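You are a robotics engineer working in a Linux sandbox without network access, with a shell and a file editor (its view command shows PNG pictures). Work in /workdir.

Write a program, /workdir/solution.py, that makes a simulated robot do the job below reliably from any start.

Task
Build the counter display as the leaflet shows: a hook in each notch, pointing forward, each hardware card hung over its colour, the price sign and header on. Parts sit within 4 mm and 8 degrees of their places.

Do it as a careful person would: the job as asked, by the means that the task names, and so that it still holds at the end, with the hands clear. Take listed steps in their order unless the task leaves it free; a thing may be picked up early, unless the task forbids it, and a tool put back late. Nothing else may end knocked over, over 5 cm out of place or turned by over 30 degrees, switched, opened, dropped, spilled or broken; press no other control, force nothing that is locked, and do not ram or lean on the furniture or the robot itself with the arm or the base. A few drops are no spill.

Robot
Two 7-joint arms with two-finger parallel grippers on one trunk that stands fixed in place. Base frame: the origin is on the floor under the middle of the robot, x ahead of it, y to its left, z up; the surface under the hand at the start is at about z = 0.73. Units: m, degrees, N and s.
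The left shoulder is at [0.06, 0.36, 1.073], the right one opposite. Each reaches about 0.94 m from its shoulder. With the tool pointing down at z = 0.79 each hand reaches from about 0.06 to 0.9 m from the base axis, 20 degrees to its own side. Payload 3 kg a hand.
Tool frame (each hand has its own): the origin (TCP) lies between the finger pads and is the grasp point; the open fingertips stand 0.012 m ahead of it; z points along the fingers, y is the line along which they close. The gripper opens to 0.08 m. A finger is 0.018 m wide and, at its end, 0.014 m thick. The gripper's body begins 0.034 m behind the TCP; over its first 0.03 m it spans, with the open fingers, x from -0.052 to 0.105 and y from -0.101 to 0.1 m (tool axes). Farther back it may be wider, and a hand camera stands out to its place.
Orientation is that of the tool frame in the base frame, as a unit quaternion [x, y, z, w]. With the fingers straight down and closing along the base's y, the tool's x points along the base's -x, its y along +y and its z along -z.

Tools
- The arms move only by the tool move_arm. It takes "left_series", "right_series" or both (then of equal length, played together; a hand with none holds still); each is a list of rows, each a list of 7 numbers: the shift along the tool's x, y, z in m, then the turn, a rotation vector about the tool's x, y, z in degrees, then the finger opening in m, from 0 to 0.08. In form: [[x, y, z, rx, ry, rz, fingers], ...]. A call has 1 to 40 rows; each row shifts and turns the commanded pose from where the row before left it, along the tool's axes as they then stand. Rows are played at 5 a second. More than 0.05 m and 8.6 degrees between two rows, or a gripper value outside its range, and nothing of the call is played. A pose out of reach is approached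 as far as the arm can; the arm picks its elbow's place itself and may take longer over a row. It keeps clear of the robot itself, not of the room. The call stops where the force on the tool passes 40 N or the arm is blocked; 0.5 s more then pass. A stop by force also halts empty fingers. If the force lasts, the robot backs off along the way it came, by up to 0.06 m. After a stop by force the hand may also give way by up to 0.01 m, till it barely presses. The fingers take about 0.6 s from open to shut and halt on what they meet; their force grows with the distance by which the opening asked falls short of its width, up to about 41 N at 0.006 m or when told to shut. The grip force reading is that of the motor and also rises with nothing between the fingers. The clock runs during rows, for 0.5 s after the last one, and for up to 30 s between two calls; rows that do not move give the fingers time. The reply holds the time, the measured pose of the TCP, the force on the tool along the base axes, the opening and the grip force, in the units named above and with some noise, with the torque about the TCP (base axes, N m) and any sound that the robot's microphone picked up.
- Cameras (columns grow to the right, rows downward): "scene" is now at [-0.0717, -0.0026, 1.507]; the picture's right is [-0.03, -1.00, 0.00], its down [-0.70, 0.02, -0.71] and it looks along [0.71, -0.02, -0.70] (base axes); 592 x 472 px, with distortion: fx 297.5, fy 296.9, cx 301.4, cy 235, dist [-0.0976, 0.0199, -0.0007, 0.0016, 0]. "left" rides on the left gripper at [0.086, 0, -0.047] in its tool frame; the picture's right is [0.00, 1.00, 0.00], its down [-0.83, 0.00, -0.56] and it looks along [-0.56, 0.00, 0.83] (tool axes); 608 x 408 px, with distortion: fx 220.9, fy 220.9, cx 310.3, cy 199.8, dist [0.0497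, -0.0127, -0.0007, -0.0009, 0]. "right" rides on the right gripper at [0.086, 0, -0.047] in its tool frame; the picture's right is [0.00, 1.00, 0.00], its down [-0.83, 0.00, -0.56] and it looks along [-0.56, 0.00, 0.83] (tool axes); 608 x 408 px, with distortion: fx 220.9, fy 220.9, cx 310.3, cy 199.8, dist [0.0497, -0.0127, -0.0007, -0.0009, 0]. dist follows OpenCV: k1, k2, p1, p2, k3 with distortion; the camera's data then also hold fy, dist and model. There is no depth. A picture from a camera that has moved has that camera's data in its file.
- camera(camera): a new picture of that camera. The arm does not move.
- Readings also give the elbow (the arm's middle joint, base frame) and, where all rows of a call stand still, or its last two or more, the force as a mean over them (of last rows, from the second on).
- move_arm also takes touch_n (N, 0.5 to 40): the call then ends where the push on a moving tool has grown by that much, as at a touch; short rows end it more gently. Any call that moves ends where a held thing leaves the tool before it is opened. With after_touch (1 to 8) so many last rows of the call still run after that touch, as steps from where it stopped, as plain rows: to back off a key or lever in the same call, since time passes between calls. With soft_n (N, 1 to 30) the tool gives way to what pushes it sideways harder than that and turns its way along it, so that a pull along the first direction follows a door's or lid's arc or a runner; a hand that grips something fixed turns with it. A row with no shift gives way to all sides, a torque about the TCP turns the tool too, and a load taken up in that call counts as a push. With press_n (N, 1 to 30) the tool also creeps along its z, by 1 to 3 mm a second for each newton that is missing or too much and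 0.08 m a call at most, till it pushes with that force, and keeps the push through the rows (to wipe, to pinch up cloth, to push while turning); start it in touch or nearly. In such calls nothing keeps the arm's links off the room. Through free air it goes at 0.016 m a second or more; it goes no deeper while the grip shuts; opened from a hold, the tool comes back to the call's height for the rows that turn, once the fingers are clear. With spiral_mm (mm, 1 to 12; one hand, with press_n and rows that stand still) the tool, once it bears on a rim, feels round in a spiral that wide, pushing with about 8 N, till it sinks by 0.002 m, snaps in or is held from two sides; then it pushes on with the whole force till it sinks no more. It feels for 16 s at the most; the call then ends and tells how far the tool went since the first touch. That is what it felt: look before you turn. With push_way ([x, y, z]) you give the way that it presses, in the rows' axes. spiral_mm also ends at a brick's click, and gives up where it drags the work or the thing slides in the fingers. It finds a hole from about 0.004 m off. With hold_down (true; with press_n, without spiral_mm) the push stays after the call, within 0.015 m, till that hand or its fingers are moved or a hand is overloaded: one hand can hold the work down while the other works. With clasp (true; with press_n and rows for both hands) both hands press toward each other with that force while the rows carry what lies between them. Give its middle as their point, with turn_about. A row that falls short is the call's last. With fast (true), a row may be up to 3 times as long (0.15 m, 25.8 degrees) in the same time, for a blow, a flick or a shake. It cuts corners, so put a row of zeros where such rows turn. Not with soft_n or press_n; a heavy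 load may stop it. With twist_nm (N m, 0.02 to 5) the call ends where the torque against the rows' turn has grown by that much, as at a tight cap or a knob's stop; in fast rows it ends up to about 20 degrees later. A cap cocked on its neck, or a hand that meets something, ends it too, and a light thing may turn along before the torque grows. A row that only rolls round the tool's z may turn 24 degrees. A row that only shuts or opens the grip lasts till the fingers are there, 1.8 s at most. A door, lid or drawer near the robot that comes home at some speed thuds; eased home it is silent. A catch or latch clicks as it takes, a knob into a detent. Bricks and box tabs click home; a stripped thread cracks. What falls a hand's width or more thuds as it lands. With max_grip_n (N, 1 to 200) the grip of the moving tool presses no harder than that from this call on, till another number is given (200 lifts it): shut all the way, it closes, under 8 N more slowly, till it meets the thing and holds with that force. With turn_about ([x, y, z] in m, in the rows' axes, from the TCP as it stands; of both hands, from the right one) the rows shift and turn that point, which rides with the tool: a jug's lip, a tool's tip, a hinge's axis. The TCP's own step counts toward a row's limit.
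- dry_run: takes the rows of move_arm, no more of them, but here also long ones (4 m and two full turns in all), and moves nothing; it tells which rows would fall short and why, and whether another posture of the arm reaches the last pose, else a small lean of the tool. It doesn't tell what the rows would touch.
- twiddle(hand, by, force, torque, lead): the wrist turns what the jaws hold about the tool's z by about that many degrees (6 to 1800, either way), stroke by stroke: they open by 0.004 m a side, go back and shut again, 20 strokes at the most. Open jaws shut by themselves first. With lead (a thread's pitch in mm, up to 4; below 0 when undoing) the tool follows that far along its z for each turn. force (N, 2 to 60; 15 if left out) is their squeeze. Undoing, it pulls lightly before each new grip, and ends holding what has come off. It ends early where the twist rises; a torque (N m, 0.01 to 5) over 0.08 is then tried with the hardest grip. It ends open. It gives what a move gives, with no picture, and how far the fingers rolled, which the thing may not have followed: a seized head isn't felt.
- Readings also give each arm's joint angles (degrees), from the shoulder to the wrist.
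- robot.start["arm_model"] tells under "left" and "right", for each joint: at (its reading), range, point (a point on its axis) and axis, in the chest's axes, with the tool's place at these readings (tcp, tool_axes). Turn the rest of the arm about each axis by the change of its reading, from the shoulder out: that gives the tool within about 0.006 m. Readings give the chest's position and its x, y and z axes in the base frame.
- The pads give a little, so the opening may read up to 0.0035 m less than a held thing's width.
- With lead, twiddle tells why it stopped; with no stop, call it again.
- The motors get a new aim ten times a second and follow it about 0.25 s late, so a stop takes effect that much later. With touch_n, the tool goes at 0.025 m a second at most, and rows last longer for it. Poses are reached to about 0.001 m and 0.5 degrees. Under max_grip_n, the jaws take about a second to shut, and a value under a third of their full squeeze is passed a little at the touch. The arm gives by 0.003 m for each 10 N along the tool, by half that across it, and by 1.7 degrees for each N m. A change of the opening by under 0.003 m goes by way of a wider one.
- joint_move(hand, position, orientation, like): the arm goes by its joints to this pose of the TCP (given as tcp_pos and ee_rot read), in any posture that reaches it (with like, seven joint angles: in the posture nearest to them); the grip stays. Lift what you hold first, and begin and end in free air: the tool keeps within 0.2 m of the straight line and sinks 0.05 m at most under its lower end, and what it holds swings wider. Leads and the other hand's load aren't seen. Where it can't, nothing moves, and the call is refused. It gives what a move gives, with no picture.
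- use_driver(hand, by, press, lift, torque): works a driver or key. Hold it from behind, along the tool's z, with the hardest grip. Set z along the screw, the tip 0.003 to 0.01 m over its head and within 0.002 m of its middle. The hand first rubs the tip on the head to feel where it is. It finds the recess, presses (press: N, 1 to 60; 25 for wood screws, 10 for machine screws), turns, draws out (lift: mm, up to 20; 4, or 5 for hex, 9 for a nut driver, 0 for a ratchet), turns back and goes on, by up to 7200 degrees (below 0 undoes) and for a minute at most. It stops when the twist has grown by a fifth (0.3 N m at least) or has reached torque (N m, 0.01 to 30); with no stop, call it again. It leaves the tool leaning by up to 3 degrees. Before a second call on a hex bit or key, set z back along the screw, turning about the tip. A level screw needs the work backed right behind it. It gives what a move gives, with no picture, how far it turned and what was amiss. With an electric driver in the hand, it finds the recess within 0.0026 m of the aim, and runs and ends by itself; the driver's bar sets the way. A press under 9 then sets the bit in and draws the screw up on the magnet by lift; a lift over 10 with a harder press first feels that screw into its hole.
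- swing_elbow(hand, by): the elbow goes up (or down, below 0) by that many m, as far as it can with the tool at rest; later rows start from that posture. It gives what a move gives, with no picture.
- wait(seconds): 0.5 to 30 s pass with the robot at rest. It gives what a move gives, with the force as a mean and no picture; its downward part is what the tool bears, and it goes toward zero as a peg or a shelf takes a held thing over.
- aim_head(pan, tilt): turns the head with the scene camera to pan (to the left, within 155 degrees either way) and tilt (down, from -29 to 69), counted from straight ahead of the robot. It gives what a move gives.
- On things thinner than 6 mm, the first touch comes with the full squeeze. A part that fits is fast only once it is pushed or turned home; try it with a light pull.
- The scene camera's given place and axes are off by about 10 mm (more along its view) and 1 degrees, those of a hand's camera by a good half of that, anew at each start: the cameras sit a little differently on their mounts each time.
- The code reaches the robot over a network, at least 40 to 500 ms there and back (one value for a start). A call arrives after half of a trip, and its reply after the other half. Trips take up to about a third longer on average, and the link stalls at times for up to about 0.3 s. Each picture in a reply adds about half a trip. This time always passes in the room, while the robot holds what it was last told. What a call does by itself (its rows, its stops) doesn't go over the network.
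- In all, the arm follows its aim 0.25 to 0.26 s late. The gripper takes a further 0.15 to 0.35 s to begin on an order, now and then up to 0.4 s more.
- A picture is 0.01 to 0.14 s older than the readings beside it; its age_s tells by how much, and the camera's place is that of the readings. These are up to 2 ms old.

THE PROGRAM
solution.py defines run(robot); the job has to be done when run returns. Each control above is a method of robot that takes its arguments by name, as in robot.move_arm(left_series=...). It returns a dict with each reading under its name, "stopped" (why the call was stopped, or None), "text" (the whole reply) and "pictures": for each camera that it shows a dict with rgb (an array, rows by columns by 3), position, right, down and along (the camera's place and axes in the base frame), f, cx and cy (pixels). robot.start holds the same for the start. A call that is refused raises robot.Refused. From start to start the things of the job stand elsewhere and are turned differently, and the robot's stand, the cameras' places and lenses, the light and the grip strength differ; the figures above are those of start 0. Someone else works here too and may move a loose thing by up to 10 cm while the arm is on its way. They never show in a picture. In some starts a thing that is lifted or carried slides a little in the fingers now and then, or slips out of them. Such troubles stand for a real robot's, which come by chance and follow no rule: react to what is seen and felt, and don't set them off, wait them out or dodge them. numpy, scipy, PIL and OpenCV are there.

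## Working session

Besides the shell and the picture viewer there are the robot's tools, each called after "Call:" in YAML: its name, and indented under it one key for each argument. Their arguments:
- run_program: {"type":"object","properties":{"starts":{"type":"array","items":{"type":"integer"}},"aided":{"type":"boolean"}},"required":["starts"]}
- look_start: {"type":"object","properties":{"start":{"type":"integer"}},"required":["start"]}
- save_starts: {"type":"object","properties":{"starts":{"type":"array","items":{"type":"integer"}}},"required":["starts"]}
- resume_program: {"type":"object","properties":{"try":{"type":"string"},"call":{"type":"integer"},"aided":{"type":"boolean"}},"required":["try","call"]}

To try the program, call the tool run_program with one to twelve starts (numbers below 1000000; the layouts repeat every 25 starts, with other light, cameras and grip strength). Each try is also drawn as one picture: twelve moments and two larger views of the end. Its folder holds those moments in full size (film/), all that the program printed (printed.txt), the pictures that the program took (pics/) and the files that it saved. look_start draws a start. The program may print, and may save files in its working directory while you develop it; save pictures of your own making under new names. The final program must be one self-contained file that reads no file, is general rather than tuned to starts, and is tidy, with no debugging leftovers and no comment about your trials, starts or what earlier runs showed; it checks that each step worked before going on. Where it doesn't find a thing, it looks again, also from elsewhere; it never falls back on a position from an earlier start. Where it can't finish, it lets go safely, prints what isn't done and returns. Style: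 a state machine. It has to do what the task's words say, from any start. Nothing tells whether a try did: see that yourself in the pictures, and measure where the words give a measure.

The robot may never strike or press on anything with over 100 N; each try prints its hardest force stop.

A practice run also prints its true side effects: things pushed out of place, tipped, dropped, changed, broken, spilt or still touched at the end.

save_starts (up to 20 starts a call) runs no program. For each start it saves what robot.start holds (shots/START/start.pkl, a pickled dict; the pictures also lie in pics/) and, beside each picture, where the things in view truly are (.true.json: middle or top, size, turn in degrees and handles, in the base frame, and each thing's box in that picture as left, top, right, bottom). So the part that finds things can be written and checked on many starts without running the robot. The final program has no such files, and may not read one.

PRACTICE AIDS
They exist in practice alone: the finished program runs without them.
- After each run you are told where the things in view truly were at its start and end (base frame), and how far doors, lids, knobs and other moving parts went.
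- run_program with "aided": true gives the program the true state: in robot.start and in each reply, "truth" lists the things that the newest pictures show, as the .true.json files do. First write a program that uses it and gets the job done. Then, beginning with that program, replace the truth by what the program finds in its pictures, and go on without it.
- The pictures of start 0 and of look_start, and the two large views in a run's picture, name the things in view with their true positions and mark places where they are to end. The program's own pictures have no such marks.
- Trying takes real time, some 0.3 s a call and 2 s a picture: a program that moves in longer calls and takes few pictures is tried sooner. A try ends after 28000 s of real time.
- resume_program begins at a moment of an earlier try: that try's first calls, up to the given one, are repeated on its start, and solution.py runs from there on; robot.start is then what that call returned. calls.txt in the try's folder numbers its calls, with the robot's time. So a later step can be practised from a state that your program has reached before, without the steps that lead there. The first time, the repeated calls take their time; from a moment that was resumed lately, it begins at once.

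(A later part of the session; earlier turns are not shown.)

```bash
cd /workdir && cut -c1-230 runs/011_start10/printed.txt | head -230
```

```text
  survey #0 t=0
    search post 14 views trust 1.2 g/a 3.3 a 10814 e 0.55/2314 d 0.5 [ 99 321  96] err [ 0.4 -0.9  1.3] (yaw -90.0 tilt 0)
  board [725.2 -31.5 740.7] crossbar[-61   0  21]; header[-120   29   34]; post[100 241  96]; post[ 99 320  96]; price sign[-100 -300   21]; red card[ -79 -379    8]; yellow card[ 154 -136    8]; blue card[  41 -331    8]; green c
LEG right post: yellow card[ 154 -136    8] w44 right (tilt 15 az 4 cam -0.3) -> [ -60. -225.    7.] (tilt 15 az -0 cam -0.3) real 168 cpu 52
  approach #56 t=116
    follow #59 yellow card trust 2.6 g/a 3.3 a 4093 e 0.70/456 d 0.7 moved 0.1 0.2 err [-0.3 -1.8  1.4] (yaw -176.0 tilt 90)
    follow #61 yellow card trust 2.3 g/a 3.2 a 5496 e 0.65/662 d 0.5 moved 0.4 0.0 err [ 0.  -1.9  1.5] (yaw -176.0 tilt 90)
    hand #69 trust 0.8 g/a 2.0 a 6091 e 0.42/657 d 0.9 slid [-0.9 -0.2  0.4  0.3 -1.1  0. ] err [ 2.  -0.7  1. ] (yaw -175.0 tilt 90)
  carry #69 t=145
    hand #72 trust 1.3 g/a 2.3 a 5956 e 0.49/655 d 0.9 slid [-0.4  0.1  0.1  0.   0.3  0. ] err [ 1.7 -0.2  1.5] (yaw -179.0 tilt 90)
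  set_down #72 t=149
   ! call 74 move_arm stopped in row 6 (right hand): the force on the tool changed by as much as was asked; the commanded  []
    touch #74 short [-0.3  0.5 12.7] F [0.  0.3 0.8] [ 1. -2.  1.]
  verify #76 t=158
    follow #77 yellow card trust 2.2 g/a 2.7 a 5661 e 0.63/614 d 0.7 moved 3.9 0.6 err [-0.2 -0.9  1.6] (yaw -180.0 tilt 90)
LEG right post: post[100 241  96] w12 left (tilt 60 az -1 cam +0.9) -> right post (tilt 60 az -0 cam +0.9) real 220 cpu 55
  approach #77 t=158
    follow #82 post trust 0.7 g/a 3.1 a 1382 e 0.52/273 d 0.9 moved 1.0 0.3 err [-0.1 -1.6  0.5] (yaw -90.0 tilt 0)
    follow #84 post trust 0.9 g/a 2.1 a 2845 e 0.52/576 d 0.7 moved 0.3 0.1 err [-0.2 -1.3  0.7] (yaw -90.0 tilt 0)
    hand #92 trust -0.5 g/a 0.0 a 1035 e 0.39/278 d 2.7 slid [-4.2  0.1  3.  -0.  -0.8 -0. ] err [-0.5 -1.4 -4.3] (yaw -90.0 tilt 0)
  carry #92 t=181
    hand #94 trust 0.0 g/a 2.7 a 771 e 0.40/253 d 2.9 slid [-17.1   0.7   8.8  -0.4   0.7  -0.4] err [  0.7  -2.1 -18.8] (yaw -90.0 tilt 1)
  carry #94 t=184
    hand #96 trust 0.2 g/a 2.2 a 768 e 0.43/242 d 3.2 slid [-0.   0.2 -0.1  0.   0.2 -0.2] err [  0.8  -2.  -18.1] (yaw -89.0 tilt 2)
  fit #96 t=186
    seat [ 0.   0.5  1.5 -0.1 -0.2  0. ]
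    hand #101 trust 0.2 g/a 3.4 a 775 e 0.43/243 d 3.2 slid [ 0.4  0.2 -0.2  0.1  0.1 -0.2] err [  0.2  -2.2 -18. ] (yaw -89.0 tilt 2)
    seat [ 0.1  0.2  1.7 -0.2 -0.3  0.1]
   ! call 105 move_arm stopped in row 21 (left hand): the force on the tool changed by as much as was asked; the commanded  []
    touch #105 short [-1.8  0.2 20. ] F [0.8 0.  1.2] [-3. -3. -1.]
    hand #111 trust 0.2 g/a 2.7 a 770 e 0.44/242 d 3.1 slid [-0.2 -0.1  0.1  0.2 -0.2 -0.1] err [  0.4  -2.3 -18.3] (yaw -90.0 tilt 2)
    seat [-0.1  0.6  1.6 -0.2 -0.3  0. ]
    hand #121 trust -0.6 g/a 2.1 a 653 e 0.30/246 d 3.2 slid [-1.1 -0.1 -0.4 -0.1  1.9  0. ] err [  1.4  -1.2 -18.5] (yaw -90.0 tilt 1)
    seat [-0.1  0.3  1.7 -0.2 -0.2  0.1]
    hand #131 trust 0.0 g/a 3.6 a 769 e 0.41/242 d 2.8 slid [ 0.1 -0.  -0.2 -0.   0.2  0.1] err [  0.2  -1.4 -18.2] (yaw -90.0 tilt 1)
    seat [-0.3  0.2  1.8 -0.2 -0.2  0.1]
   ! call 135 move_arm stopped in row 22 (left hand): the force on the tool changed by as much as was asked; the commanded  []
    touch #135 short [-1.1 -0.1 20. ] F [ 0.8 -0.1  0.7] [-4. -4.  3.]
    hand #141 trust 0.1 g/a 1.8 a 943 e 0.42/270 d 2.9 slid [10.7 -0.2 -5.7  0.   0.1  0. ] err [ 0.4 -1.9 -6.1] (yaw -90.0 tilt 1)
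  carry #142 t=249
    hand #144 trust -0.2 g/a 3.4 a 738 e 0.38/219 d 3.0 slid [-13.2   0.3   7.2  -0.    0.1  -0. ] err [  0.4  -2.  -20.5] (yaw -90.0 tilt 1)
  fit #144 t=250
    seat [-0.1 -0.2  1.8 -0.2 -0.2  0. ]
    hand #149 trust 0.2 g/a 2.9 a 810 e 0.43/249 d 2.7 slid [-7.6  0.1  4.5  0.   0.1 -0.1] err [  1.   -2.  -14.8] (yaw -90.0 tilt 1)
  carry #150 t=257
    hand #152 trust -0.3 g/a 2.6 a 802 e 0.36/228 d 3.0 slid [-0.7 -0.1  0.2  0.   0.  -0.4] err [  0.2  -2.4 -15.1] (yaw -90.0 tilt 1)
  fit #152 t=258
    seat [ 0.1  0.5  2.1 -0.2 -0.2  0.1]
    hand #155 trust -0.1 g/a 3.3 a 810 e 0.39/229 d 3.0 slid [-0.4  0.1 -0.1 -0.   0.1 -0.3] err [  0.1  -2.  -15.6] (yaw -90.0 tilt 1)
    seat [-0.1  0.2  1.9 -0.3 -0.1  0.1]
  verify #158 t=273
    follow #159 post trust 0.8 g/a 3.3 a 1127 e 0.53/272 d 1.9 moved 2.2 0.3 err [-0.2 -1.4  0.4] (yaw -90.0 tilt 0)
    placed [-0.   0.2 -0.3 -0.2  0.2 -0. ]
LEG left post: post[ 99 320  96] w18 left (tilt 45 az -1 cam +0.7) -> left post (tilt 45 az -0 cam +0.7) real 417 cpu 60
  approach #159 t=273
    follow #163 post trust 1.3 g/a 1.8 a 1414 e 0.59/341 d 1.3 moved 1.1 0.7 err [-0.2 -0.7  1.7] (yaw -90.0 tilt 0)
    follow #165 post trust 0.8 g/a 1.8 a 2883 e 0.51/736 d 1.0 moved 0.5 0.3 err [-0.2 -1.1  1.9] (yaw -90.0 tilt 0)
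    hand #173 trust -0.6 g/a 1.3 a 3042 e 0.28/479 d 2.1 slid [-11.9   0.1   2.5   0.2  -2.6   0. ] err [-9.1 -0.3 -9.6] (yaw -90.0 tilt 1)
  carry #173 t=291
    hand #176 trust 0.3 g/a 1.6 a 4032 e 0.43/617 d 1.3 slid [ 0.3  0.3 -0.5 -0.1 -0.2  0.3] err [-0.2 -1.2  2.5] (yaw -90.0 tilt 0)
  fit #176 t=294
    seat [-1.   0.1  0.3  0.  -0.1  0. ]
    hand #181 trust 0.3 g/a 1.8 a 4064 e 0.43/617 d 1.2 slid [ 0.1  0.2  0.1 -0.1  0.2  0.3] err [-0.4 -0.6  1.7] (yaw -90.0 tilt 1)
    seat [-0.5  0.5  1.1  0.1 -0.3  0. ]
   ! call 184 move_arm stopped in row 31 (left hand): the force on the tool changed by as much as was asked; the commanded  []
    touch #184 short [-1.5 -0.6  4.5] F [1.1 0.6 1.4] [ 4.  0. -3.]
  verify #186 t=312
    follow #187 post trust 0.7 g/a 3.4 a 1435 e 0.51/323 d 1.4 moved 2.3 1.9 err [-0.2 -0.2  3.8] (yaw -90.0 tilt 0)
    follow #190 post trust 1.4 g/a 3.5 a 4721 e 0.60/888 d 1.0 moved 0.7 0.7 err [-0.4 -0.6  1.8] (yaw -90.0 tilt 0)
the post sits badly and is taken again
    placed [-1.1  1.   1.2  0.4 -0.  -0.5]
LEG left post: post[ 84 151 112] w18 left (tilt 45 az -0 cam +0.7) -> left post (tilt 45 az -0 cam +0.7) real 482 cpu 62
  approach #190 t=316
    follow #193 post trust 0.9 g/a 3.3 a 1472 e 0.54/317 d 1.6 moved 0.3 0.8 err [-0.5 -0.9  1.7] (yaw -90.0 tilt 0)
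    follow #195 post trust 0.6 g/a 3.9 a 2819 e 0.46/701 d 1.3 moved 0.3 0.4 err [-0.4 -1.2  1.6] (yaw -90.0 tilt 0)
    hand #203 trust 0.2 g/a 1.7 a 3862 e 0.41/617 d 1.2 slid [ 1.4  0.2 -0.3  0.3 -0.3  0.3] err [ 0.  -0.7  2. ] (yaw -90.0 tilt 1)
  carry #203 t=333
    hand #205 trust 0.1 g/a 1.6 a 3839 e 0.39/615 d 1.2 slid [-0.2  0.1 -0.2  0.   0.   0.1] err [-0.4 -0.4  1. ] (yaw -90.0 tilt 0)
  fit #205 t=334
    seat [-0.3  0.7  2.1  0.2 -0.5 -0. ]
    hand #210 trust 0.2 g/a 1.9 a 3864 e 0.41/617 d 1.2 slid [ 0.2  0.1  0.1  0.  -0.  -0. ] err [-0.8  0.3  2.1] (yaw -90.0 tilt 0)
    seat [-0.4  0.6  2.5  0.3 -0.5  0. ]
   ! call 214 move_arm stopped in row 28 (left hand): the force on the tool changed by as much as was asked; the commanded  []
    touch #214 short [-2.1 -0.5  9.6] F [ 1.3  1.2 -1.4] [10. -6. -2.]
    hand #220 trust 0.9 g/a 1.9 a 3989 e 0.52/578 d 1.1 slid [0.1 0.1 0.1 0.2 0.6 0.4] err [-0.2  0.1  1.6] (yaw -90.0 tilt 1)
    seat [-0.3  0.8  2.2  0.3 -0.5  0. ]
   ! call 224 move_arm stopped in row 30 (left hand): the force on the tool changed by as much as was asked; the commanded  []
    touch #224 short [0.7 0.4 3.7] F [0.  0.7 0.3] [ 5. -1.  5.]
  verify #226 t=367
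    follow #227 post trust 1.1 g/a 3.8 a 1503 e 0.57/333 d 1.3 moved 1.3 0.5 err [ 0.8 -1.3  2.7] (yaw -90.0 tilt 0)
    follow #230 post trust 1.4 g/a 3.9 a 4349 e 0.60/905 d 0.9 moved 0.6 0.5 err [ 0.1 -1.   2.6] (yaw -90.0 tilt 0)
the post sits badly and is taken again
    placed [-0.6  0.6  2.   0.1 -0.2  0.4]
LEG left post: post[ 84 151 113] w18 left (tilt 60 az 0 cam +0.9) -> left post (tilt 60 az -0 cam +0.9) real 573 cpu 65
  approach #230 t=372
    follow #234 post trust 1.0 g/a 4.3 a 2777 e 0.55/413 d 1.4 moved 1.2 0.1 err [-0.1 -1.2  1.4] (yaw -90.0 tilt 0)
    follow #236 post trust 0.7 g/a 3.4 a 6047 e 0.49/845 d 1.0 moved 0.2 0.1 err [-0.3 -1.2  1.5] (yaw -90.0 tilt 0)
    hand #244 trust -0.1 g/a 2.9 a 2838 e 0.36/496 d 2.0 slid [-4.6  0.5  2.5 -0.2  1.4 -0.2] err [ 1.  -0.7 -3.3] (yaw -90.0 tilt 0)
  carry #244 t=390
    hand #246 trust 0.5 g/a 1.9 a 3201 e 0.46/573 d 1.3 slid [ 0.3 -0.   0.7  0.   1.3  0.4] err [1.1 0.5 1.2] (yaw -90.0 tilt 0)
  fit #246 t=391
    seat [-0.6  1.   1.6  0.2 -0.3  0. ]
    hand #251 trust -0.3 g/a 3.1 a 2910 e 0.33/568 d 1.8 slid [-2.9  0.2  4.1 -0.1  3.2 -0.2] err [ 5.3 -0.6 -3.8] (yaw -90.0 tilt 1)
    seat [-0.7  0.5  2.   0.2 -0.4  0. ]
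   ! call 255 move_arm stopped in row 10 (left hand): the force on the tool changed by as much as was asked; the commanded  []
    touch #255 short [ 0.8 -0.9 35.5] F [ 0.2  1.1 -0.1] [ 5. -1.  0.]
    hand #261 trust 0.7 g/a 2.1 a 3251 e 0.49/570 d 1.3 slid [-0.3  0.1 -1.1 -0.  -0.6  0. ] err [-0.3 -0.4  1. ] (yaw -90.0 tilt 0)
    seat [-0.9  0.7  1.8  0.2 -0.5  0. ]
   ! call 265 move_arm stopped in row 31 (left hand): the force on the tool changed by as much as was asked; the commanded  []
    touch #265 short [-0.2 -0.1  3.6] F [0.5 1.1 0.7] [ 6. -6. -2.]
  verify #267 t=420
    follow #268 post trust 0.9 g/a 4.3 a 2774 e 0.53/408 d 1.4 moved 0.8 0.4 err [-0.5 -0.4  1.9] (yaw -90.0 tilt 0)
    placed [-1.2  0.2  1.2  0.1 -0.1 -0.2]
LEG price sign: price sign[-100 -300   21] w4 right (tilt 15 az 90 cam -0.3) -> price sign (tilt 15 az 90 cam -0.3) real 648 cpu 66
  approach #268 t=420
    follow #273 price sign trust 2.5 g/a 3.9 a 847 e 0.79/340 d 1.0 moved 0.9 0.4 err [ 0.  -0.9  0.9] (yaw -90.0 tilt 0)
    follow #275 price sign trust 2.1 g/a 3.6 a 2104 e 0.72/730 d 0.8 moved 0.2 0.1 err [ 0.1 -1.   1. ] (yaw -90.0 tilt 0)
    hand #283 trust 1.0 g/a 2.6 a 2041 e 0.54/330 d 1.4 slid [-1.1 -0.4 -0.8 -0.5 -0.2 -0.1] err [ 0.5 -0.6  1.9] (yaw -90.0 tilt 0)
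  carry #283 t=442
    hand #286 trust 2.2 g/a 2.7 a 2143 e 0.74/333 d 1.0 slid [0.7 0.2 0.2 0.5 0.2 0.1] err [ 0.1 -1.1  1.7] (yaw -90.0 tilt 1)
  fit #286 t=446
    seat [-0.1 -0.2 -0.1 -0.1  0.4 -0.1]
    hand #289 trust 2.0 g/a 2.9 a 2118 e 0.71/335 d 1.1 slid [-0.5  0.2 -0.  -0.1 -0.2 -0.1] err [0.2 0.1 1.8] (yaw -90.0 tilt 1)
    seat [-0.1  0.1  0.3 -0.1  0.4 -0. ]
   ! call 293 move_arm stopped in row 8 (right hand): the force on the tool changed by as much as was asked; the commanded  []
    touch #293 short [ 0.5  0.9 12. ] F [-0.9 -0.3  1.5] [4. 4. 3.]
    hand #299 trust 2.1 g/a 3.0 a 2129 e 0.73/332 d 1.0 slid [-0.7  0.2 -0.7  0.2  0.4 -0. ] err [0.1 0.  2. ] (yaw -91.0 tilt 1)
    seat [-0.4  0.5  0.7 -0.2  0.3  0. ]
   ! call 303 move_arm stopped in row 12 (right hand): the force on the tool changed by as much as was asked; the commanded []
    touch #303 short [-0.5 -0.1  5.1] F [0.2 1.  0.4] [ 3.  1. -1.]
  verify #305 t=469
    follow #306 price sign trust 1.9 g/a 4.8 a 852 e 0.70/333 d 2.2 moved 0.9 2.8 err [ 0.1 -0.1  1.9] (yaw -90.0 tilt 0)
    placed [-1.1  0.4  1.2 -2.8  1.2  0.5]
LEG crossbar: crossbar[-61   0  21] w24 right (tilt 15 az 94 cam -0.3) -> crossbar (tilt 15 az 90 cam -0.3) real 705 cpu 68
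  approach #306 t=469
    follow #310 crossbar trust 1.4 g/a 3.6 a 3905 e 0.60/939 d 1.0 moved 1.3 1.6 err [ 0.5 -1.2  0.7] (yaw -90.0 tilt 0)
    follow #312 crossbar trust 1.4 g/a 3.5 a 8959 e 0.58/1927 d 0.7 moved 0.2 0.0 err [ 0.8 -1.3  0.8] (yaw -90.0 tilt 0)
    hand #320 trust 0.9 g/a 2.9 a 6819 e 0.51/910 d 1.0 slid [ 0.8 -0.  -0.7 -0.1  0.2  0.2] err [ 0.4 -1.7  0.2] (yaw -90.0 tilt 1)
  carry #320 t=487
    hand #324 trust 1.1 g/a 2.1 a 6755 e 0.55/906 d 1.0 slid [-0.5 -0.   0.5 -0.  -0.4  0. ] err [ 0.8 -0.7  1.4] (yaw -90.0 tilt 1)
  fit #324 t=494
    seat [-0.1  0.1 -0.   0.  -0.   0.1]
    hand #329 trust 1.2 g/a 2.4 a 6748 e 0.56/915 d 1.0 slid [ 0.1  0.2 -0.2  0.  -0.1  0.1] err [ 0.1 -0.1  1.3] (yaw -90.0 tilt 0)
    seat [-0.2 -0.2 -0.   0.  -0.   0.1]
   ! call 333 move_arm stopped in row 34 (right hand): the force on the tool changed by as much as was asked; the commanded []
    touch #333 short [ 1.  -0.3  5.4] F [-1.5  0.3  0.2] [-13.   0.   1.]
  verify #335 t=514
    follow #336 crossbar trust 1.3 g/a 4.6 a 3055 e 0.59/841 d 1.0 moved 0.8 0.4 err [ 0.8 -1.2  0.9] (yaw -90.0 tilt 0)
    placed [ 0.5 -0.5  0.2 -0.3 -0.3  0. ]
LEG hook over green: hook[-158  296   12] w21 right (tilt 15 az -30 cam -0.3) -> hook over green (tilt 15 az 89 cam -0.3) real 773 cpu 73
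  approach #336 t=514
    follow #341 hook trust 0.9 g/a 3.1 a 1457 e 0.52/469 d 1.1 moved 1.9 3.3 err [-2.1 -0.2  1.7] (yaw 151.0 tilt 0)
    follow #343 hook trust 0.5 g/a 3.0 a 3634 e 0.45/1055 d 0.7 moved 1.0 0.9 err [-2.6  0.1  2.4] (yaw 151.0 tilt 0)
    hand #351 trust -0.1 g/a 1.5 a 4613 e 0.35/855 d 0.9 slid [ 12.    0.1  -8.    1.3 -12.5   1. ] err [-11.7   5.1   8.3] (yaw 152.0 tilt 2)
  carry #351 t=537
    hand #355 trust -0.3 g/a 1.0 a 4142 e 0.32/837 d 0.9 slid [10.9  0.3 -5.9  0.8 -7.6  1. ] err [ -0.2 -11.6   5. ] (yaw -90.0 tilt 4)
  fit #355 t=544
    seat [ 0.8 -0.9  1.  -0.3 -0.3  0. ]
    hand #360 trust -0.5 g/a 1.1 a 4038 e 0.28/828 d 1.0 slid [10.   0.2 -5.1  0.1 -7.   1.1] err [ -0.5 -11.4   5. ] (yaw -90.0 tilt 4)
    seat [ 0.8 -0.5  1.  -0.1 -0.2  0. ]
  verify #366 t=560
    follow #367 hook trust 0.5 g/a 2.7 a 1345 e 0.46/382 d 1.4 moved 1.9 2.9 err [ 0.  -1.7  1.4] (yaw -89.0 tilt 0)
    placed [ 0.2 -2.1  1.6  2.6  0.1  1.1]
LEG hook over blue: hook[-89 311  12] w16 left (tilt 0 az 88 cam -0.0) -> [-120.  275.   12.] (tilt 0 az -143 cam -0.0) real 829 cpu 77
  approach #367 t=560
    follow #371 hook trust 1.8 g/a 4.5 a 1640 e 0.68/346 d 0.8 moved 0.7 0.0 err [-0.4  0.7  0.7] (yaw -15.0 tilt 0)
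    follow #373 hook trust 1.8 g/a 4.6 a 4110 e 0.66/757 d 0.6 moved 0.4 0.1 err [-0.7  0.5  0.8] (yaw -15.0 tilt 0)
    hand #379 trust 1.4 g/a 4.1 a 3943 e 0.60/496 d 1.0 slid [-0.1  0.5 -0.9  0.   0.4 -0. ] err [-0.8  0.1  1.4] (yaw -15.0 tilt 0)
  carry #379 t=582
    hand #381 trust 1.6 g/a 4.7 a 3921 e 0.63/497 d 1.0 slid [-0.5  0.1 -0.3  0.3 -1.5 -0.3] err [0.2 0.1 1.6] (yaw -180.0 tilt 0)
  set_down #381 t=586
   ! call 383 move_arm stopped in row 5 (left hand): the force on the tool changed by as much as was asked; the commanded p []
    touch #383 short [ 0.7 -1.  13. ] F [-0.3 -0.8  0.1] [-1.  0.  3.]
  verify #385 t=595
    follow #386 hook trust 2.4 g/a 5.0 a 1595 e 0.78/340 d 0.8 moved 1.1 0.4 err [ 0.6 -0.   0.8] (yaw 179.0 tilt 0)
LEG hook over blue: hook[-119  274   12] w21 right (tilt 30 az -0 cam +0.5) -> hook over blue (tilt 30 az 90 cam +0.5) real 877 cpu 79
  approach #386 t=595
    follow #390 hook trust 1.0 g/a 4.8 a 1219 e 0.56/308 d 3.6 moved 1.7 1.8 err [-0.1 -0.9  2.1] (yaw 179.0 tilt 0)
    follow #392 hook trust 1.0 g/a 4.6 a 3123 e 0.53/681 d 0.6 moved 1.1 1.8 err [-0.1 -1.   1. ] (yaw 179.0 tilt 0)
    hand #400 trust 0.5 g/a 3.3 a 2898 e 0.46/428 d 0.9 slid [ 0.3  0.7 -0.9 -1.4 -0.1  0.5] err [-0.5 -1.6  2.2] (yaw 179.0 tilt 0)
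  carry #400 t=618
    hand #408 trust 0.1 g/a 2.5 a 3111 e 0.39/432 d 1.2 slid [ 2.1  0.1 -1.8  0.7 -2.7  0.4] err [1.  0.7 5. ] (yaw -89.0 tilt 1)
  RE-ROUTE hook over blue: hook[ 57 -34 231] w21 right (tilt 30 az 93 cam +0.5) -> [-150.  300.   12.] (tilt 33 az 1 cam +0.5) real 914 cpu 81
  carry #408 t=628
    hand #416 trust 0.7 g/a 2.5 a 2951 e 0.49/436 d 0.9 slid [-2.   0.1  2.4 -0.5  2.6 -0.6] err [ 0.3 -1.8  2.2] (yaw -179.0 tilt 3)
  carry #416 t=638
    hand #418 trust 1.0 g/a 2.9 a 2937 e 0.55/428 d 0.9 slid [-0.2 -0.1 -0.2 -0.3  0.1  0.1] err [-0.1 -1.9  1.6] (yaw -179.0 tilt 1)
  set_down #418 t=640
   ! call 420 move_arm stopped in row 6 (right hand): the force on the tool changed by as much as was asked; the commanded  []
    touch #420 short [ 0.1 -0.3 13.2] F [ 0.  -0.5 -0.5] [ 0. -3. -1.]
  verify #422 t=648
    follow #423 hook trust 0.9 g/a 4.1 a 1187 e 0.54/297 d 0.7 moved 0.8 1.0 err [-0.3 -1.5  0.7] (yaw -179.0 tilt 0)
LEG hook over blue: hook[-149  300   12] w21 right (tilt 30 az 1 cam +0.5) -> hook over blue (tilt 30 az 90 cam +0.5) real 947 cpu 84
  approach #423 t=648
    follow #425 hook trust 0.9 g/a 4.1 a 1206 e 0.53/304 d 0.7 moved 0.2 0.3 err [-0.4 -1.7  0.8] (yaw -179.0 tilt 0)
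    follow #427 hook trust 1.0 g/a 4.1 a 3121 e 0.53/682 d 0.6 moved 0.3 0.0 err [-0.4 -1.4  1. ] (yaw -179.0 tilt 0)
    hand #435 trust 0.2 g/a 2.6 a 3010 e 0.41/446 d 0.9 slid [ 1.4  0.7 -0.6 -0.5  0.1  0.2] err [-0.4 -1.4  2. ] (yaw -179.0 tilt 0)
  carry #435 t=664
    hand #443 trust 0.2 g/a 2.8 a 3011 e 0.42/421 d 1.0 slid [-0.9 -0.7  0.4 -0.4 -0.5  0.2] err [ 0.5 -1.7  1.4] (yaw -90.0 tilt 0)
  fit #443 t=673
    seat [-0.5 -0.5  0.6 -0.2 -0.   0.2]
    hand #448 trust -0.1 g/a 2.9 a 3009 e 0.37/421 d 1.0 slid [ 0.8 -0.1 -1.2 -0.6 -0.7 -0.4] err [ 0.1 -1.7  2.1] (yaw -89.0 tilt 0)
    seat [-0.  -0.5  1.5 -0.3  0.1  0.2]
  verify #454 t=688
    follow #455 hook trust 0.4 g/a 3.9 a 1088 e 0.47/291 d 3.8 moved 0.9 1.1 err [-0.7 -1.5  2.7] (yaw -90.0 tilt 1)
    placed [-0.7 -1.   2.  -1.1  0.8 -0.2]
LEG hook over yellow: hook[-60 495   2] w21 left (tilt 30 az 150 cam +0.5) -> hook over yellow (tilt 30 az -90 cam +0.5) real 1008 cpu 86
  approach #455 t=688
    follow #459 hook trust 1.2 g/a 4.2 a 1094 e 0.59/293 d 0.7 moved 0.8 0.2 err [-0.1  0.2  0.6] (yaw 151.0 tilt 0)
    follow #461 hook trust 1.4 g/a 4.1 a 2796 e 0.61/651 d 0.6 moved 0.3 0.1 err [0.1 0.  0.8] (yaw 151.0 tilt 0)
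    hand #466 trust 1.4 g/a 3.1 a 2531 e 0.61/417 d 0.9 slid [-0.3  0.2 -0.6  0.3  1.2  0.3] err [-0.2 -0.6  0.8] (yaw 151.0 tilt 0)
  carry #466 t=707
    hand #469 trust 1.1 g/a 3.4 a 2875 e 0.56/447 d 1.1 slid [ 5.6  0.3 -2.   0.7 -2.5  0.8] err [ 0.3 -3.   5.2] (yaw -90.0 tilt 1)
  carry #469 t=713
    hand #471 trust 0.9 g/a 3.7 a 2768 e 0.53/440 d 1.0 slid [-1.8  0.2  0.5  0.2  0.5 -0.1] err [ 0.5 -1.4  3.9] (yaw -90.0 tilt 2)
  fit #471 t=714
    seat [-0.7  0.   1.2  0.1 -0.   0.1]
    hand #476 trust 0.8 g/a 3.9 a 2730 e 0.51/427 d 1.0 slid [ 0.2  0.3 -0.1  0.6 -0.6  0.4] err [ 0.3 -1.2  3.6] (yaw -89.0 tilt 2)
    seat [-0.9  0.1  1.4  0.2 -0.1  0.1]
  verify #481 t=729
    follow #482 hook trust 1.0 g/a 5.0 a 1023 e 0.55/277 d 3.8 moved 1.1 0.7 err [-1.  -0.8  3. ] (yaw -90.0 tilt 2)
    placed [-1.3 -0.2  2.4  0.6 -0.1  0.7]
LEG hook over red: hook[ 90 371  12] w21 left (tilt 0 az 1 cam -0.0) -> [-15. 250.  12.] (tilt 0 az -143 cam +0.0) real 1058 cpu 89
  approach #482 t=729
    follow #486 hook trust 1.4 g/a 3.8 a 1395 e 0.61/415 d 0.8 moved 1.8 0.2 err [-0.9 -1.   0.6] (yaw -105.0 tilt 0)
    follow #488 hook trust 1.0 g/a 3.9 a 3474 e 0.54/943 d 0.6 moved 0.5 0.5 err [-1.1 -1.3  1. ] (yaw -105.0 tilt 0)
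    hand #496 trust 1.0 g/a 3.1 a 2808 e 0.53/559 d 0.8 slid [-0.4  0.4 -0.8  0.  -1.2 -1.3] err [ 0.  -0.7  1. ] (yaw -104.0 tilt 0)
  carry #496 t=747
    hand #499 trust 0.9 g/a 2.7 a 2797 e 0.52/558 d 0.8 slid [-0.3  0.3  0.2  0.2  0.1 -0.5] err [-0.6 -0.5  0.9] (yaw -91.0 tilt 1)
  set_down #499 t=750
```

View /workdir/runs/011_start10/film.png

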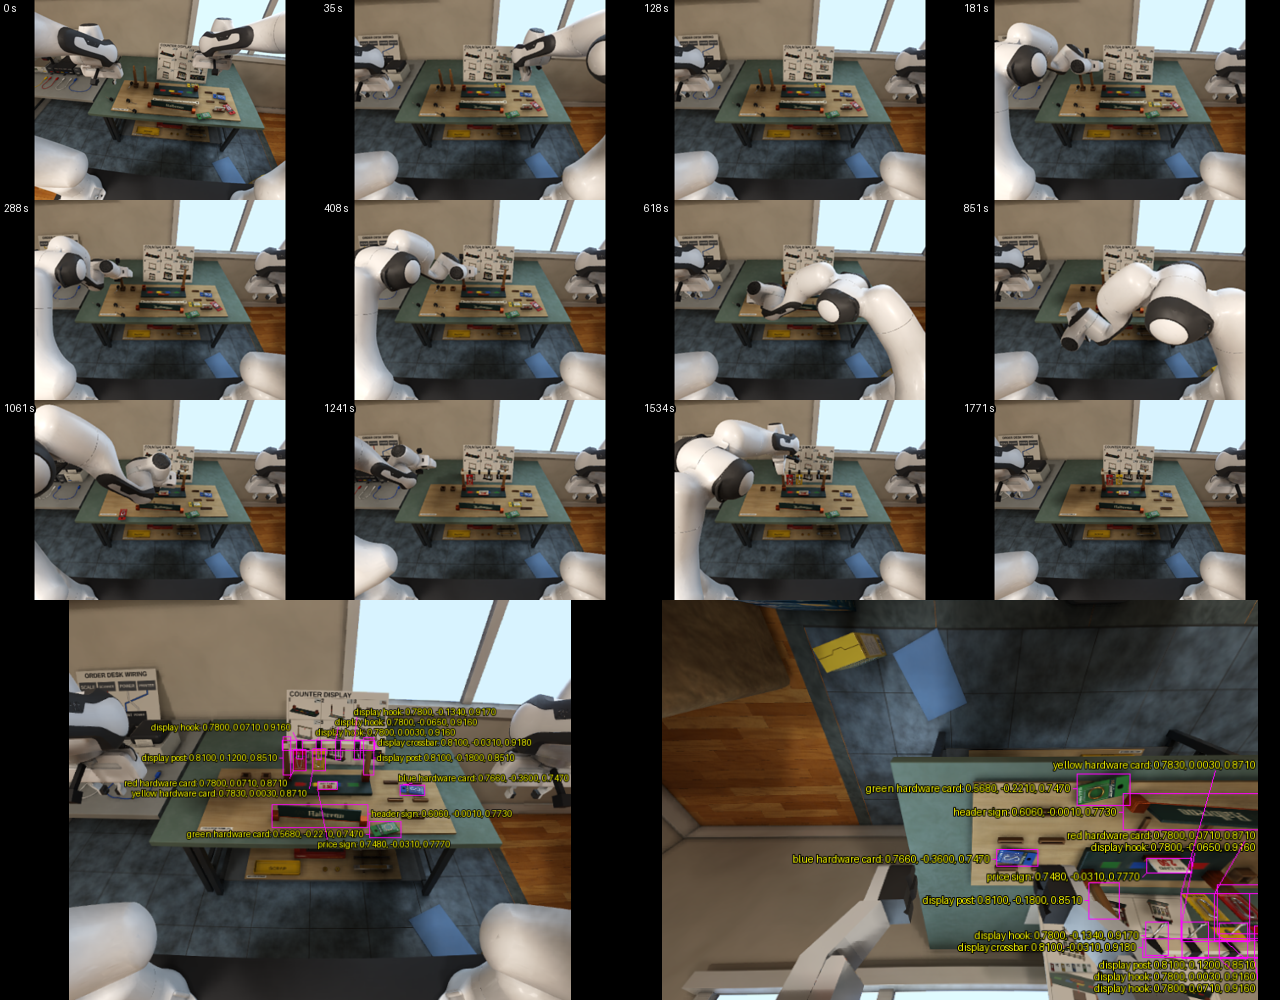

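```bash
cd /workdir && cut -c1-200 runs/011_start10/printed.txt | sed -n 231,380p | grep -v '! call'
```

```text
    touch #501 short [-0.4 -0.1 12.2] F [ 0.3 -0.3  0.4] [-4. -5.  0.]
  verify #503 t=759
    follow #504 hook trust 1.6 g/a 3.8 a 1374 e 0.65/411 d 0.8 moved 0.6 0.7 err [-0.3 -0.9  0.8] (yaw -91.0 tilt 0)
LEG hook over red: hook[-15 251  12] w21 left (tilt 15 az -91 cam +0.3) -> hook over red (tilt 15 az -90 cam +0.3) real 1094 cpu 90
  approach #504 t=759
    follow #506 hook trust 1.1 g/a 4.1 a 1305 e 0.57/359 d 0.7 moved 1.1 0.8 err [-0.8  0.1  0.9] (yaw -91.0 tilt 0)
    follow #508 hook trust 1.1 g/a 4.1 a 3333 e 0.55/836 d 0.6 moved 0.5 0.3 err [-0.7 -0.4  1.1] (yaw -91.0 tilt 0)
    hand #516 trust 0.8 g/a 3.1 a 2915 e 0.51/521 d 0.9 slid [ 0.4  0.4 -0.1  0.2  0.5 -0.5] err [-0.2 -1.1  1.4] (yaw -91.0 tilt 0)
  carry #516 t=773
    hand #520 trust 1.1 g/a 3.2 a 2935 e 0.55/533 d 0.9 slid [-0.1  0.2 -0.4 -0.   0.5 -0.1] err [ 0.1 -1.   2. ] (yaw -91.0 tilt 1)
  fit #520 t=780
    seat [-1.2 -0.4  1.7  0.3 -0.1  0.2]
    hand #525 trust 1.0 g/a 3.4 a 2927 e 0.54/541 d 0.9 slid [ 0.1  0.1 -0.5 -0.3  0.3 -0.4] err [-0.5 -1.7  2.5] (yaw -91.0 tilt 2)
    seat [-1.  -0.5  1.9  0.3 -0.1  0.1]
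  verify #531 t=795
    follow #532 hook trust 1.3 g/a 4.9 a 1253 e 0.60/319 d 1.3 moved 2.1 3.0 err [-0.1 -2.4  4.1] (yaw -89.0 tilt 2)
    follow #535 hook trust 1.2 g/a 4.8 a 2471 e 0.56/626 d 0.9 moved 2.3 1.9 err [-0.1 -0.1  0.5] (yaw -89.0 tilt 2)
    placed [-1.5  0.4 -0.1  0.7 -1.9  0.4]
LEG red card: red card[ -79 -379    8] w46 right (tilt 15 az 25 cam -0.3) -> red card (tilt 77 az 0 cam +1.0) real 1150 cpu 92
  approach #535 t=799
    follow #539 red card trust 2.3 g/a 3.6 a 8367 e 0.66/711 d 0.7 moved 0.9 0.1 err [-0.2 -1.5  1.3] (yaw 115.0 tilt 90)
    follow #541 red card trust 2.2 g/a 3.6 a 19985 e 0.62/1591 d 0.5 moved 0.3 0.0 err [-0.3 -1.3  1.6] (yaw 115.0 tilt 90)
    hand #549 trust 1.3 g/a 2.9 a 15789 e 0.49/1064 d 0.7 slid [-0.2 -0.8 -0.2  0.3 -0.1  0. ] err [-0.2 -0.   2.2] (yaw 115.0 tilt 90)
  carry #549 t=818
    hand #553 trust 0.6 g/a 2.8 a 19035 e 0.38/1181 d 0.8 slid [ 4.9 -0.1 -3.4  0.6 -1.4  0.7] err [-4.1  1.4  5.5] (yaw -90.0 tilt 2)
  RE-ROUTE red card: red card[-14 103 145] w46~ right (tilt 77 az 0 cam +1.0) -> [-135.  275.   57.] (tilt 77 az -1 cam +1.0) real 1182 cpu 94
  carry #553 t=826
    hand #556 trust 0.2 g/a 2.4 a 19023 e 0.31/1184 d 0.8 slid [-0.3 -0.3  0.2  0.3 -0.1  0.2] err [-4.3  0.9  5.8] (yaw -91.0 tilt 2)
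  set_down #556 t=830
    touch #558 short [ 0.8 -0.4  6. ] F [0.  0.4 0.6] [-4.  3. -1.]
  verify #560 t=840
    follow #561 red card trust -3.8 g/a -3.3 a 2073 e 0.04/526 d 5.8 moved 14.9 46.3 err [24.1  4.4 36.2] (yaw -89.0 tilt 90)
    follow #564 red card trust -0.9 g/a 0.3 a 5708 e 0.13/1174 d 0.9 moved 14.4 57.4 err [22.  -5.4 38.4] (yaw -89.0 tilt 90)
verify: the red card is not where it was let go
  recover #564 t=843
  search #565 t=846
    follow #573 crossbar trust -1.1 g/a -0.6 a 905 e 0.67/336 d 2.0 moved 1.1 0.8 err [-1.  -1.6  1.2] (yaw -90.0 tilt 0)
    follow #573 post trust -1.1 g/a -0.6 a 668 e 0.72/290 d 2.7 moved 1.1 3.0 err [-0.8 -2.6  1.8] (yaw -90.0 tilt 0)
    follow #573 price sign trust 1.7 g/a 2.7 a 418 e 0.73/98 d 2.0 moved 1.2 3.0 err [-1.8 -0.9  2. ] (yaw -90.0 tilt 0)
    follow #573 green card trust 1.5 g/a 2.7 a 253 e 0.58/147 d 2.8 moved 0.4 3.0 err [-0.2 -1.6  1.1] (yaw -164.0 tilt 90)
    follow #573 hook trust -1.0 g/a -0.9 a 246 e 0.62/163 d 2.3 moved 1.5 4.2 err [-1.   0.2  2. ] (yaw -90.0 tilt 2)
    search crossbar 3 views trust 0.4 g/a 1.4 a 373 e 0.47/279 d 4.4 [   5 -172   40] err [ -80.7 -172.1 -137.4] (yaw -90.0 tilt 0)
    search post 3 views none lost 
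    search red card 3 views trust 2.1 g/a 3.0 a 7573 e 0.62/1284 d 0.5 [-163  273    7] err [-0.9 -0.8  0.9] (yaw -89.0 tilt 90)
    search hook 3 views trust 0.1 g/a 0.8 a 87 e 0.47/113 d 6.4 [165 -53  15] err [ 109.1  -19.9 -161.3] (yaw -90.0 tilt 2)
    search crossbar 5 views none lost 
    search hook 5 views none lost 
  search #580 t=882
  survey #580 t=882
    follow #611 post trust 0.2 g/a 2.9 a 11208 e 0.39/2217 d 0.6 moved 0.5 0.3 err [ 0.1 -1.3  1.6] (yaw -90.0 tilt 0)
    follow #611 price sign trust 1.8 g/a 3.7 a 4121 e 0.66/797 d 0.8 moved 1.8 1.1 err [-0.4 -1.7  1.3] (yaw -90.0 tilt 0)
    follow #611 hook trust -1.0 g/a 3.0 a 5960 e 0.46/1708 d 0.5 moved 1.3 1.1 err [ 0.6 -1.1  0.9] (yaw -89.0 tilt 2)
    follow #611 hook trust -1.0 g/a 3.7 a 7345 e 0.50/1833 d 0.5 moved 0.9 1.6 err [ 0.1 -1.5  2.2] (yaw -90.0 tilt 2)
    follow #611 hook trust -1.0 g/a 3.0 a 5927 e 0.49/1766 d 0.5 moved 0.3 1.9 err [ 0.2 -1.4  1.2] (yaw -89.0 tilt 0)
    search crossbar 14 views none lost 
    search post 14 views trust 0.4 g/a 2.6 a 11957 e 0.43/2361 d 0.6 [  86 -151  112] err [ 0.4 -2.3  1.2] (yaw -90.0 tilt 0)
    search hook 14 views none lost 
    search hook 14 views none lost 
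    search hook 14 views none lost 
    search hook 14 views none lost 
    search post 16 views trust 0.3 g/a 2.8 a 13410 e 0.41/2436 d 0.5 [  86 -150  112] err [ 0.5 -1.9  1.4] (yaw -90.0 tilt 0)
  board [725.2 -31.5 740.7] crossbarlost; header[-120   29   33]; post[  86 -150  112]; post[ 84 150 112]; price sign[22 -1 38]; red card[-163  274    7]; yellow card[ -64 -226    8]; blue card[  42 -
  search #616 t=960
  survey #616 t=960
    follow #648 post trust 0.4 g/a 3.0 a 10484 e 0.43/2026 d 0.6 moved 1.2 0.3 err [ 0.1 -2.9  0.8] (yaw -90.0 tilt 0)
    follow #648 post trust 0.7 g/a 2.8 a 11153 e 0.47/2371 d 0.6 moved 0.7 1.1 err [ 0.4 -1.1  1. ] (yaw -90.0 tilt 0)
    search crossbar 14 views trust 0.9 g/a 1.6 a 45014 e 0.50/7286 d 0.4 [ 85  -1 179] err [ 0.1 -1.1  1.7] (yaw -90.0 tilt 0)
    search hook 14 views trust 1.1 g/a 3.8 a 4743 e 0.54/1476 d 0.5 [ 55 101 177] err [ 1.  -1.3  0.7] (yaw -89.0 tilt 2)
    search hook 14 views trust 1.0 g/a 3.9 a 5817 e 0.53/1533 d 0.5 [ 56 -35 178] err [ 0.4 -1.8  1.2] (yaw -90.0 tilt 2)
    search hook 14 views trust 1.1 g/a 3.6 a 4279 e 0.55/1388 d 0.5 [  56 -104  179] err [ 0.3 -1.5  1.3] (yaw -89.0 tilt 0)
    search hook 14 views none lost 
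    search crossbar 16 views trust 0.9 g/a 1.4 a 42975 e 0.54/6469 d 0.4 [ 85  -1 179] err [ 0.  -1.2  1.6] (yaw -90.0 tilt 0)
  board [725.2 -31.5 740.7] crossbar[ 85  -1 179]; header[-120   30   34]; post[  85 -151  111]; post[ 85 151 111]; price sign[23 -1 37]; red card[-163  274    7]; yellow card[ -64 -226    8]; blue ca
  search #652 t=1039
  survey #652 t=1039
    follow #685 hook trust 1.0 g/a 4.2 a 6384 e 0.52/1562 d 0.5 moved 0.3 1.1 err [ 0.4 -2.1  1.4] (yaw -90.0 tilt 2)
    follow #685 hook trust 0.8 g/a 3.6 a 4521 e 0.49/1404 d 0.5 moved 0.1 0.7 err [ 0.2 -1.5  1.4] (yaw -89.0 tilt 0)
    search hook 14 views trust 1.1 g/a 4.2 a 7366 e 0.55/1642 d 0.5 [ 56  34 178] err [ 0.1 -0.7  1.3] (yaw -90.0 tilt 2)
  board [725.2 -31.5 740.7] crossbar[ 85  -1 179]; header[-120   29   34]; post[  85 -151  112]; post[ 85 150 112]; price sign[23 -1 37]; red card[-163  274    7]; yellow card[ -64 -226    8]; blue ca
LEG red card: red card[-163  274    7] w46 right (tilt 75 az 1 cam +1.0) -> red card (tilt 18 az 3 cam -0.3) real 1535 cpu 173
  approach #685 t=1096
    follow #689 red card trust 2.2 g/a 3.5 a 6336 e 0.65/604 d 0.7 moved 1.3 0.2 err [-1.4 -1.3  1.2] (yaw -89.0 tilt 90)
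    follow #691 red card trust 2.2 g/a 3.5 a 16607 e 0.63/1371 d 0.5 moved 0.6 0.0 err [-1.2 -0.8  1.4] (yaw -89.0 tilt 90)
    hand #699 trust 1.6 g/a 3.3 a 17669 e 0.54/938 d 0.8 slid [0.5 0.8 0.5 0.2 0.1 0.3] err [-1.1 -0.5  1.4] (yaw -89.0 tilt 90)
  carry #699 t=1123
    hand #703 trust 1.4 g/a 1.9 a 17641 e 0.54/899 d 0.8 slid [-1.6 -1.2 -0.5  0.6  0.4  0.3] err [-0.1 -0.2  2.3] (yaw 91.0 tilt 3)
  fit #703 t=1132
    seat [ 0.7 -0.6  1.3  0.4 -1.6  0.6]
    hand #708 trust 1.5 g/a 2.0 a 17451 e 0.52/929 d 0.8 slid [-1.  -0.4 -0.3 -0.1  0.   0.2] err [ 0.7 -0.9  1.6] (yaw 91.0 tilt 3)
    seat [ 0.3 -0.9  2.2  0.1 -1.2  0.6]
  verify #714 t=1151
    follow #715 red card trust -1.0 g/a 2.8 a 5845 e 0.52/574 d 0.9 moved 1.1 1.4 err [ 0.1 -2.   2.9] (yaw 91.0 tilt 1)
    follow #718 red card trust -1.0 g/a 2.8 a 6673 e 0.41/1009 d 0.7 moved 0.8 2.8 err [ 0.6 -1.7  2.8] (yaw 91.0 tilt 1)
verify: the red card is not where it was let go
  recover #718 t=1158
  search #719 t=1161
    follow #728 crossbar trust 0.8 g/a 1.3 a 26701 e 0.49/3100 d 0.6 moved 0.6 0.4 err [-0.5 -0.8  1.7] (yaw -90.0 tilt 0)
    follow #728 header trust 0.7 g/a 3.6 a 27393 e 0.47/2564 d 0.5 moved 0.7 0.1 err [-0.7 -1.2  1. ] (yaw -95.0 tilt 0)
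    follow #728 post trust 1.1 g/a 1.8 a 1479 e 0.57/336 d 2.7 moved 0.6 4.5 err [-0.3 -3.1  2.3] (yaw -90.0 tilt 0)
    follow #728 post trust 0.7 g/a 3.3 a 11525 e 0.47/1612 d 0.6 moved 0.4 1.1 err [-0.1 -1.6  1.5] (yaw -90.0 tilt 0)
    follow #728 price sign trust 2.1 g/a 3.7 a 2847 e 0.72/595 d 0.8 moved 1.2 0.9 err [-1.  -1.7  1.3] (yaw -90.0 tilt 0)
    follow #728 yellow card trust 1.3 g/a 1.9 a 391 e 0.53/201 d 1.7 moved 1.9 0.4 err [-0.5 -3.   0.9] (yaw -180.0 tilt 90)
    follow #728 hook trust 0.9 g/a 3.6 a 4246 e 0.52/988 d 0.6 moved 1.2 1.5 err [ 0.5 -1.5  1.7] (yaw -90.0 tilt 2)
    follow #728 hook trust 0.7 g/a 1.4 a 2079 e 0.48/560 d 1.2 moved 1.7 2.5 err [-0.5 -0.8  2.1] (yaw -90.0 tilt 2)
    follow #728 hook trust 1.1 g/a 2.8 a 3483 e 0.55/834 d 0.7 moved 0.9 1.5 err [-0.6 -0.7  1.9] (yaw -90.0 tilt 2)
    search red card 3 views none lost 
  search #728 t=1173
  survey #728 t=1173
    follow #762 yellow card trust 2.4 g/a 2.9 a 9662 e 0.77/1804 d 0.5 moved 1.9 0.4 err [ 0.  -1.4  1.6] (yaw -180.0 tilt 90)
    follow #762 hook trust 0.9 g/a 4.1 a 4831 e 0.51/1346 d 0.5 moved 0.5 0.7 err [ 0.9 -1.4  1.4] (yaw -90.0 tilt 2)
    follow #762 hook trust 0.7 g/a 3.8 a 4542 e 0.48/1293 d 0.5 moved 0.5 0.6 err [-0.3 -1.4  2.3] (yaw -89.0 tilt 1)
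    follow #762 hook trust 1.0 g/a 4.2 a 6274 e 0.52/1552 d 0.5 moved 0.8 1.0 err [-0.5 -0.9  1.1] (yaw -90.0 tilt 2)
    search red card 14 views none lost 
  board [725.2 -31.5 740.7] crossbar[ 84   0 179]; header[-120   29   33]; post[  85 -151  112]; post[ 84 150 112]; price sign[23 -1 38]; red cardlost; yellow card[ -64 -226    8]; blue card[  42 -331
  search #762 t=1228
  survey #762 t=1228
    follow #794 hook trust 0.6 g/a 4.5 a 5123 e 0.46/1377 d 0.5 moved 0.6 0.6 err [ 0.9 -1.2  0.8] (yaw -90.0 tilt 2)
    follow #794 hook trust 0.9 g/a 3.6 a 4871 e 0.52/1450 d 0.5 moved 0.5 0.7 err [ 0.1 -1.2  2.1] (yaw -89.0 tilt 1)
    search red card 14 views none lost 
  board [725.2 -31.5 740.7] crossbar[ 84   0 179]; header[-120   29   33]; post[  85 -151  113]; post[ 84 150 112]; price sign[22 -1 38]; red cardlost; yellow card[ -63 -226    8]; blue card[  41 -331
  search #794 t=1282
  survey #794 t=1282
    follow #825 crossbar trust 0.4 g/a 0.9 a 43531 e 0.59/6139 d 0.4 moved 0.3 0.2 err [-0.3 -0.6  1.6] (yaw -90.0 tilt 0)
    follow #825 hook trust 0.6 g/a 4.1 a 4703 e 0.46/1421 d 0.5 moved 0.3 1.8 err [ 0.6 -1.3  0.6] (yaw -90.0 tilt 2)
    follow #825 hook trust 1.0 g/a 3.8 a 5599 e 0.52/1518 d 0.5 moved 0.4 0.7 err [-0.2 -1.   2.3] (yaw -89.0 tilt 1)
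    search red card 14 views none lost 
  board [725.2 -31.5 740.7] crossbar[ 84   0 179]; header[-120   30   33]; post[  85 -150  112]; post[ 84 150 112]; price sign[23 -1 38]; red cardlost; yellow card[ -64 -226    8]; blue card[  41 -330
  survey #825 t=1333
    follow #856 crossbar trust 0.9 g/a 1.4 a 42315 e 0.62/6372 d 0.4 moved 0.4 0.3 err [-0.4 -0.7  2. ] (yaw -90.0 tilt 0)
    follow #856 hook trust 0.5 g/a 4.0 a 4745 e 0.44/1443 d 0.5 moved 0.6 2.3 err [ 0.6 -1.9  0.8] (yaw -90.0 tilt 2)
    search red card 14 views none lost 
  board [725.2 -31.5 740.7] crossbar[ 84   0 179]; header[-120   29   34]; post[  85 -151  113]; post[ 85 150 112]; price sign[23 -1 38]; red cardlost; yellow card[ -64 -226    8]; blue card[  41 -331
  survey #856 t=1385
    follow #888 hook trust 0.6 g/a 4.3 a 5037 e 0.47/1483 d 0.5 moved 0.6 0.9 err [ 1.  -1.6  0.4] (yaw -90.0 tilt 2)
    follow #888 hook trust 0.8 g/a 4.0 a 6440 e 0.49/1607 d 0.5 moved 0.7 0.5 err [ 0.3 -1.8  1.2] (yaw -90.0 tilt 2)
    search red card 14 views none lost 
  board [725.2 -31.5 740.7] crossbar[ 85  -1 179]; header[-120   29   33]; post[  85 -151  113]; post[ 84 150 112]; price sign[22 -1 37]; red cardlost; yellow card[ -64 -226    8]; blue card[  41 -331
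LEG yellow card: yellow card[ -64 -226    8] w46 right (tilt 15 az -90 cam -0.3) -> yellow card (tilt 78 az -0 cam +1.0) real 1961 cpu 212
  approach #888 t=1435
    follow #890 yellow card trust 2.5 g/a 3.6 a 8975 e 0.68/738 d 0.7 moved 0.9 0.1 err [-0.1 -0.2  1.7] (yaw -180.0 tilt 90)
    follow #892 yellow card trust 2.3 g/a 3.5 a 20834 e 0.65/1626 d 0.6 moved 0.8 0.7 err [-0.  -0.1  2.5] (yaw -180.0 tilt 90)
    hand #900 trust 1.3 g/a 2.8 a 16927 e 0.48/1092 d 0.7 slid [-0.1  0.   0.1  0.5 -1.2 -0.1] err [-0.4 -1.9  2.5] (yaw 180.0 tilt 90)
  carry #900 t=1456
    hand #904 trust 0.3 g/a 2.6 a 20974 e 0.33/1227 d 0.7 slid [ 7.2  0.2 -4.3  0.3 -0.1  0.1] err [-5.  -0.2  6.7] (yaw 90.0 tilt 4)
  carry #904 t=1468
    hand #906 trust 0.5 g/a 2.7 a 20665 e 0.35/1217 d 0.7 slid [-0.3 -0.   0.2  0.3 -0.3  0.4] err [-4.1 -0.3  5.8] (yaw 90.0 tilt 4)
  fit #906 t=1469
    seat [ 1.2 -0.7  0.7  0.1 -2.   0.6]
```

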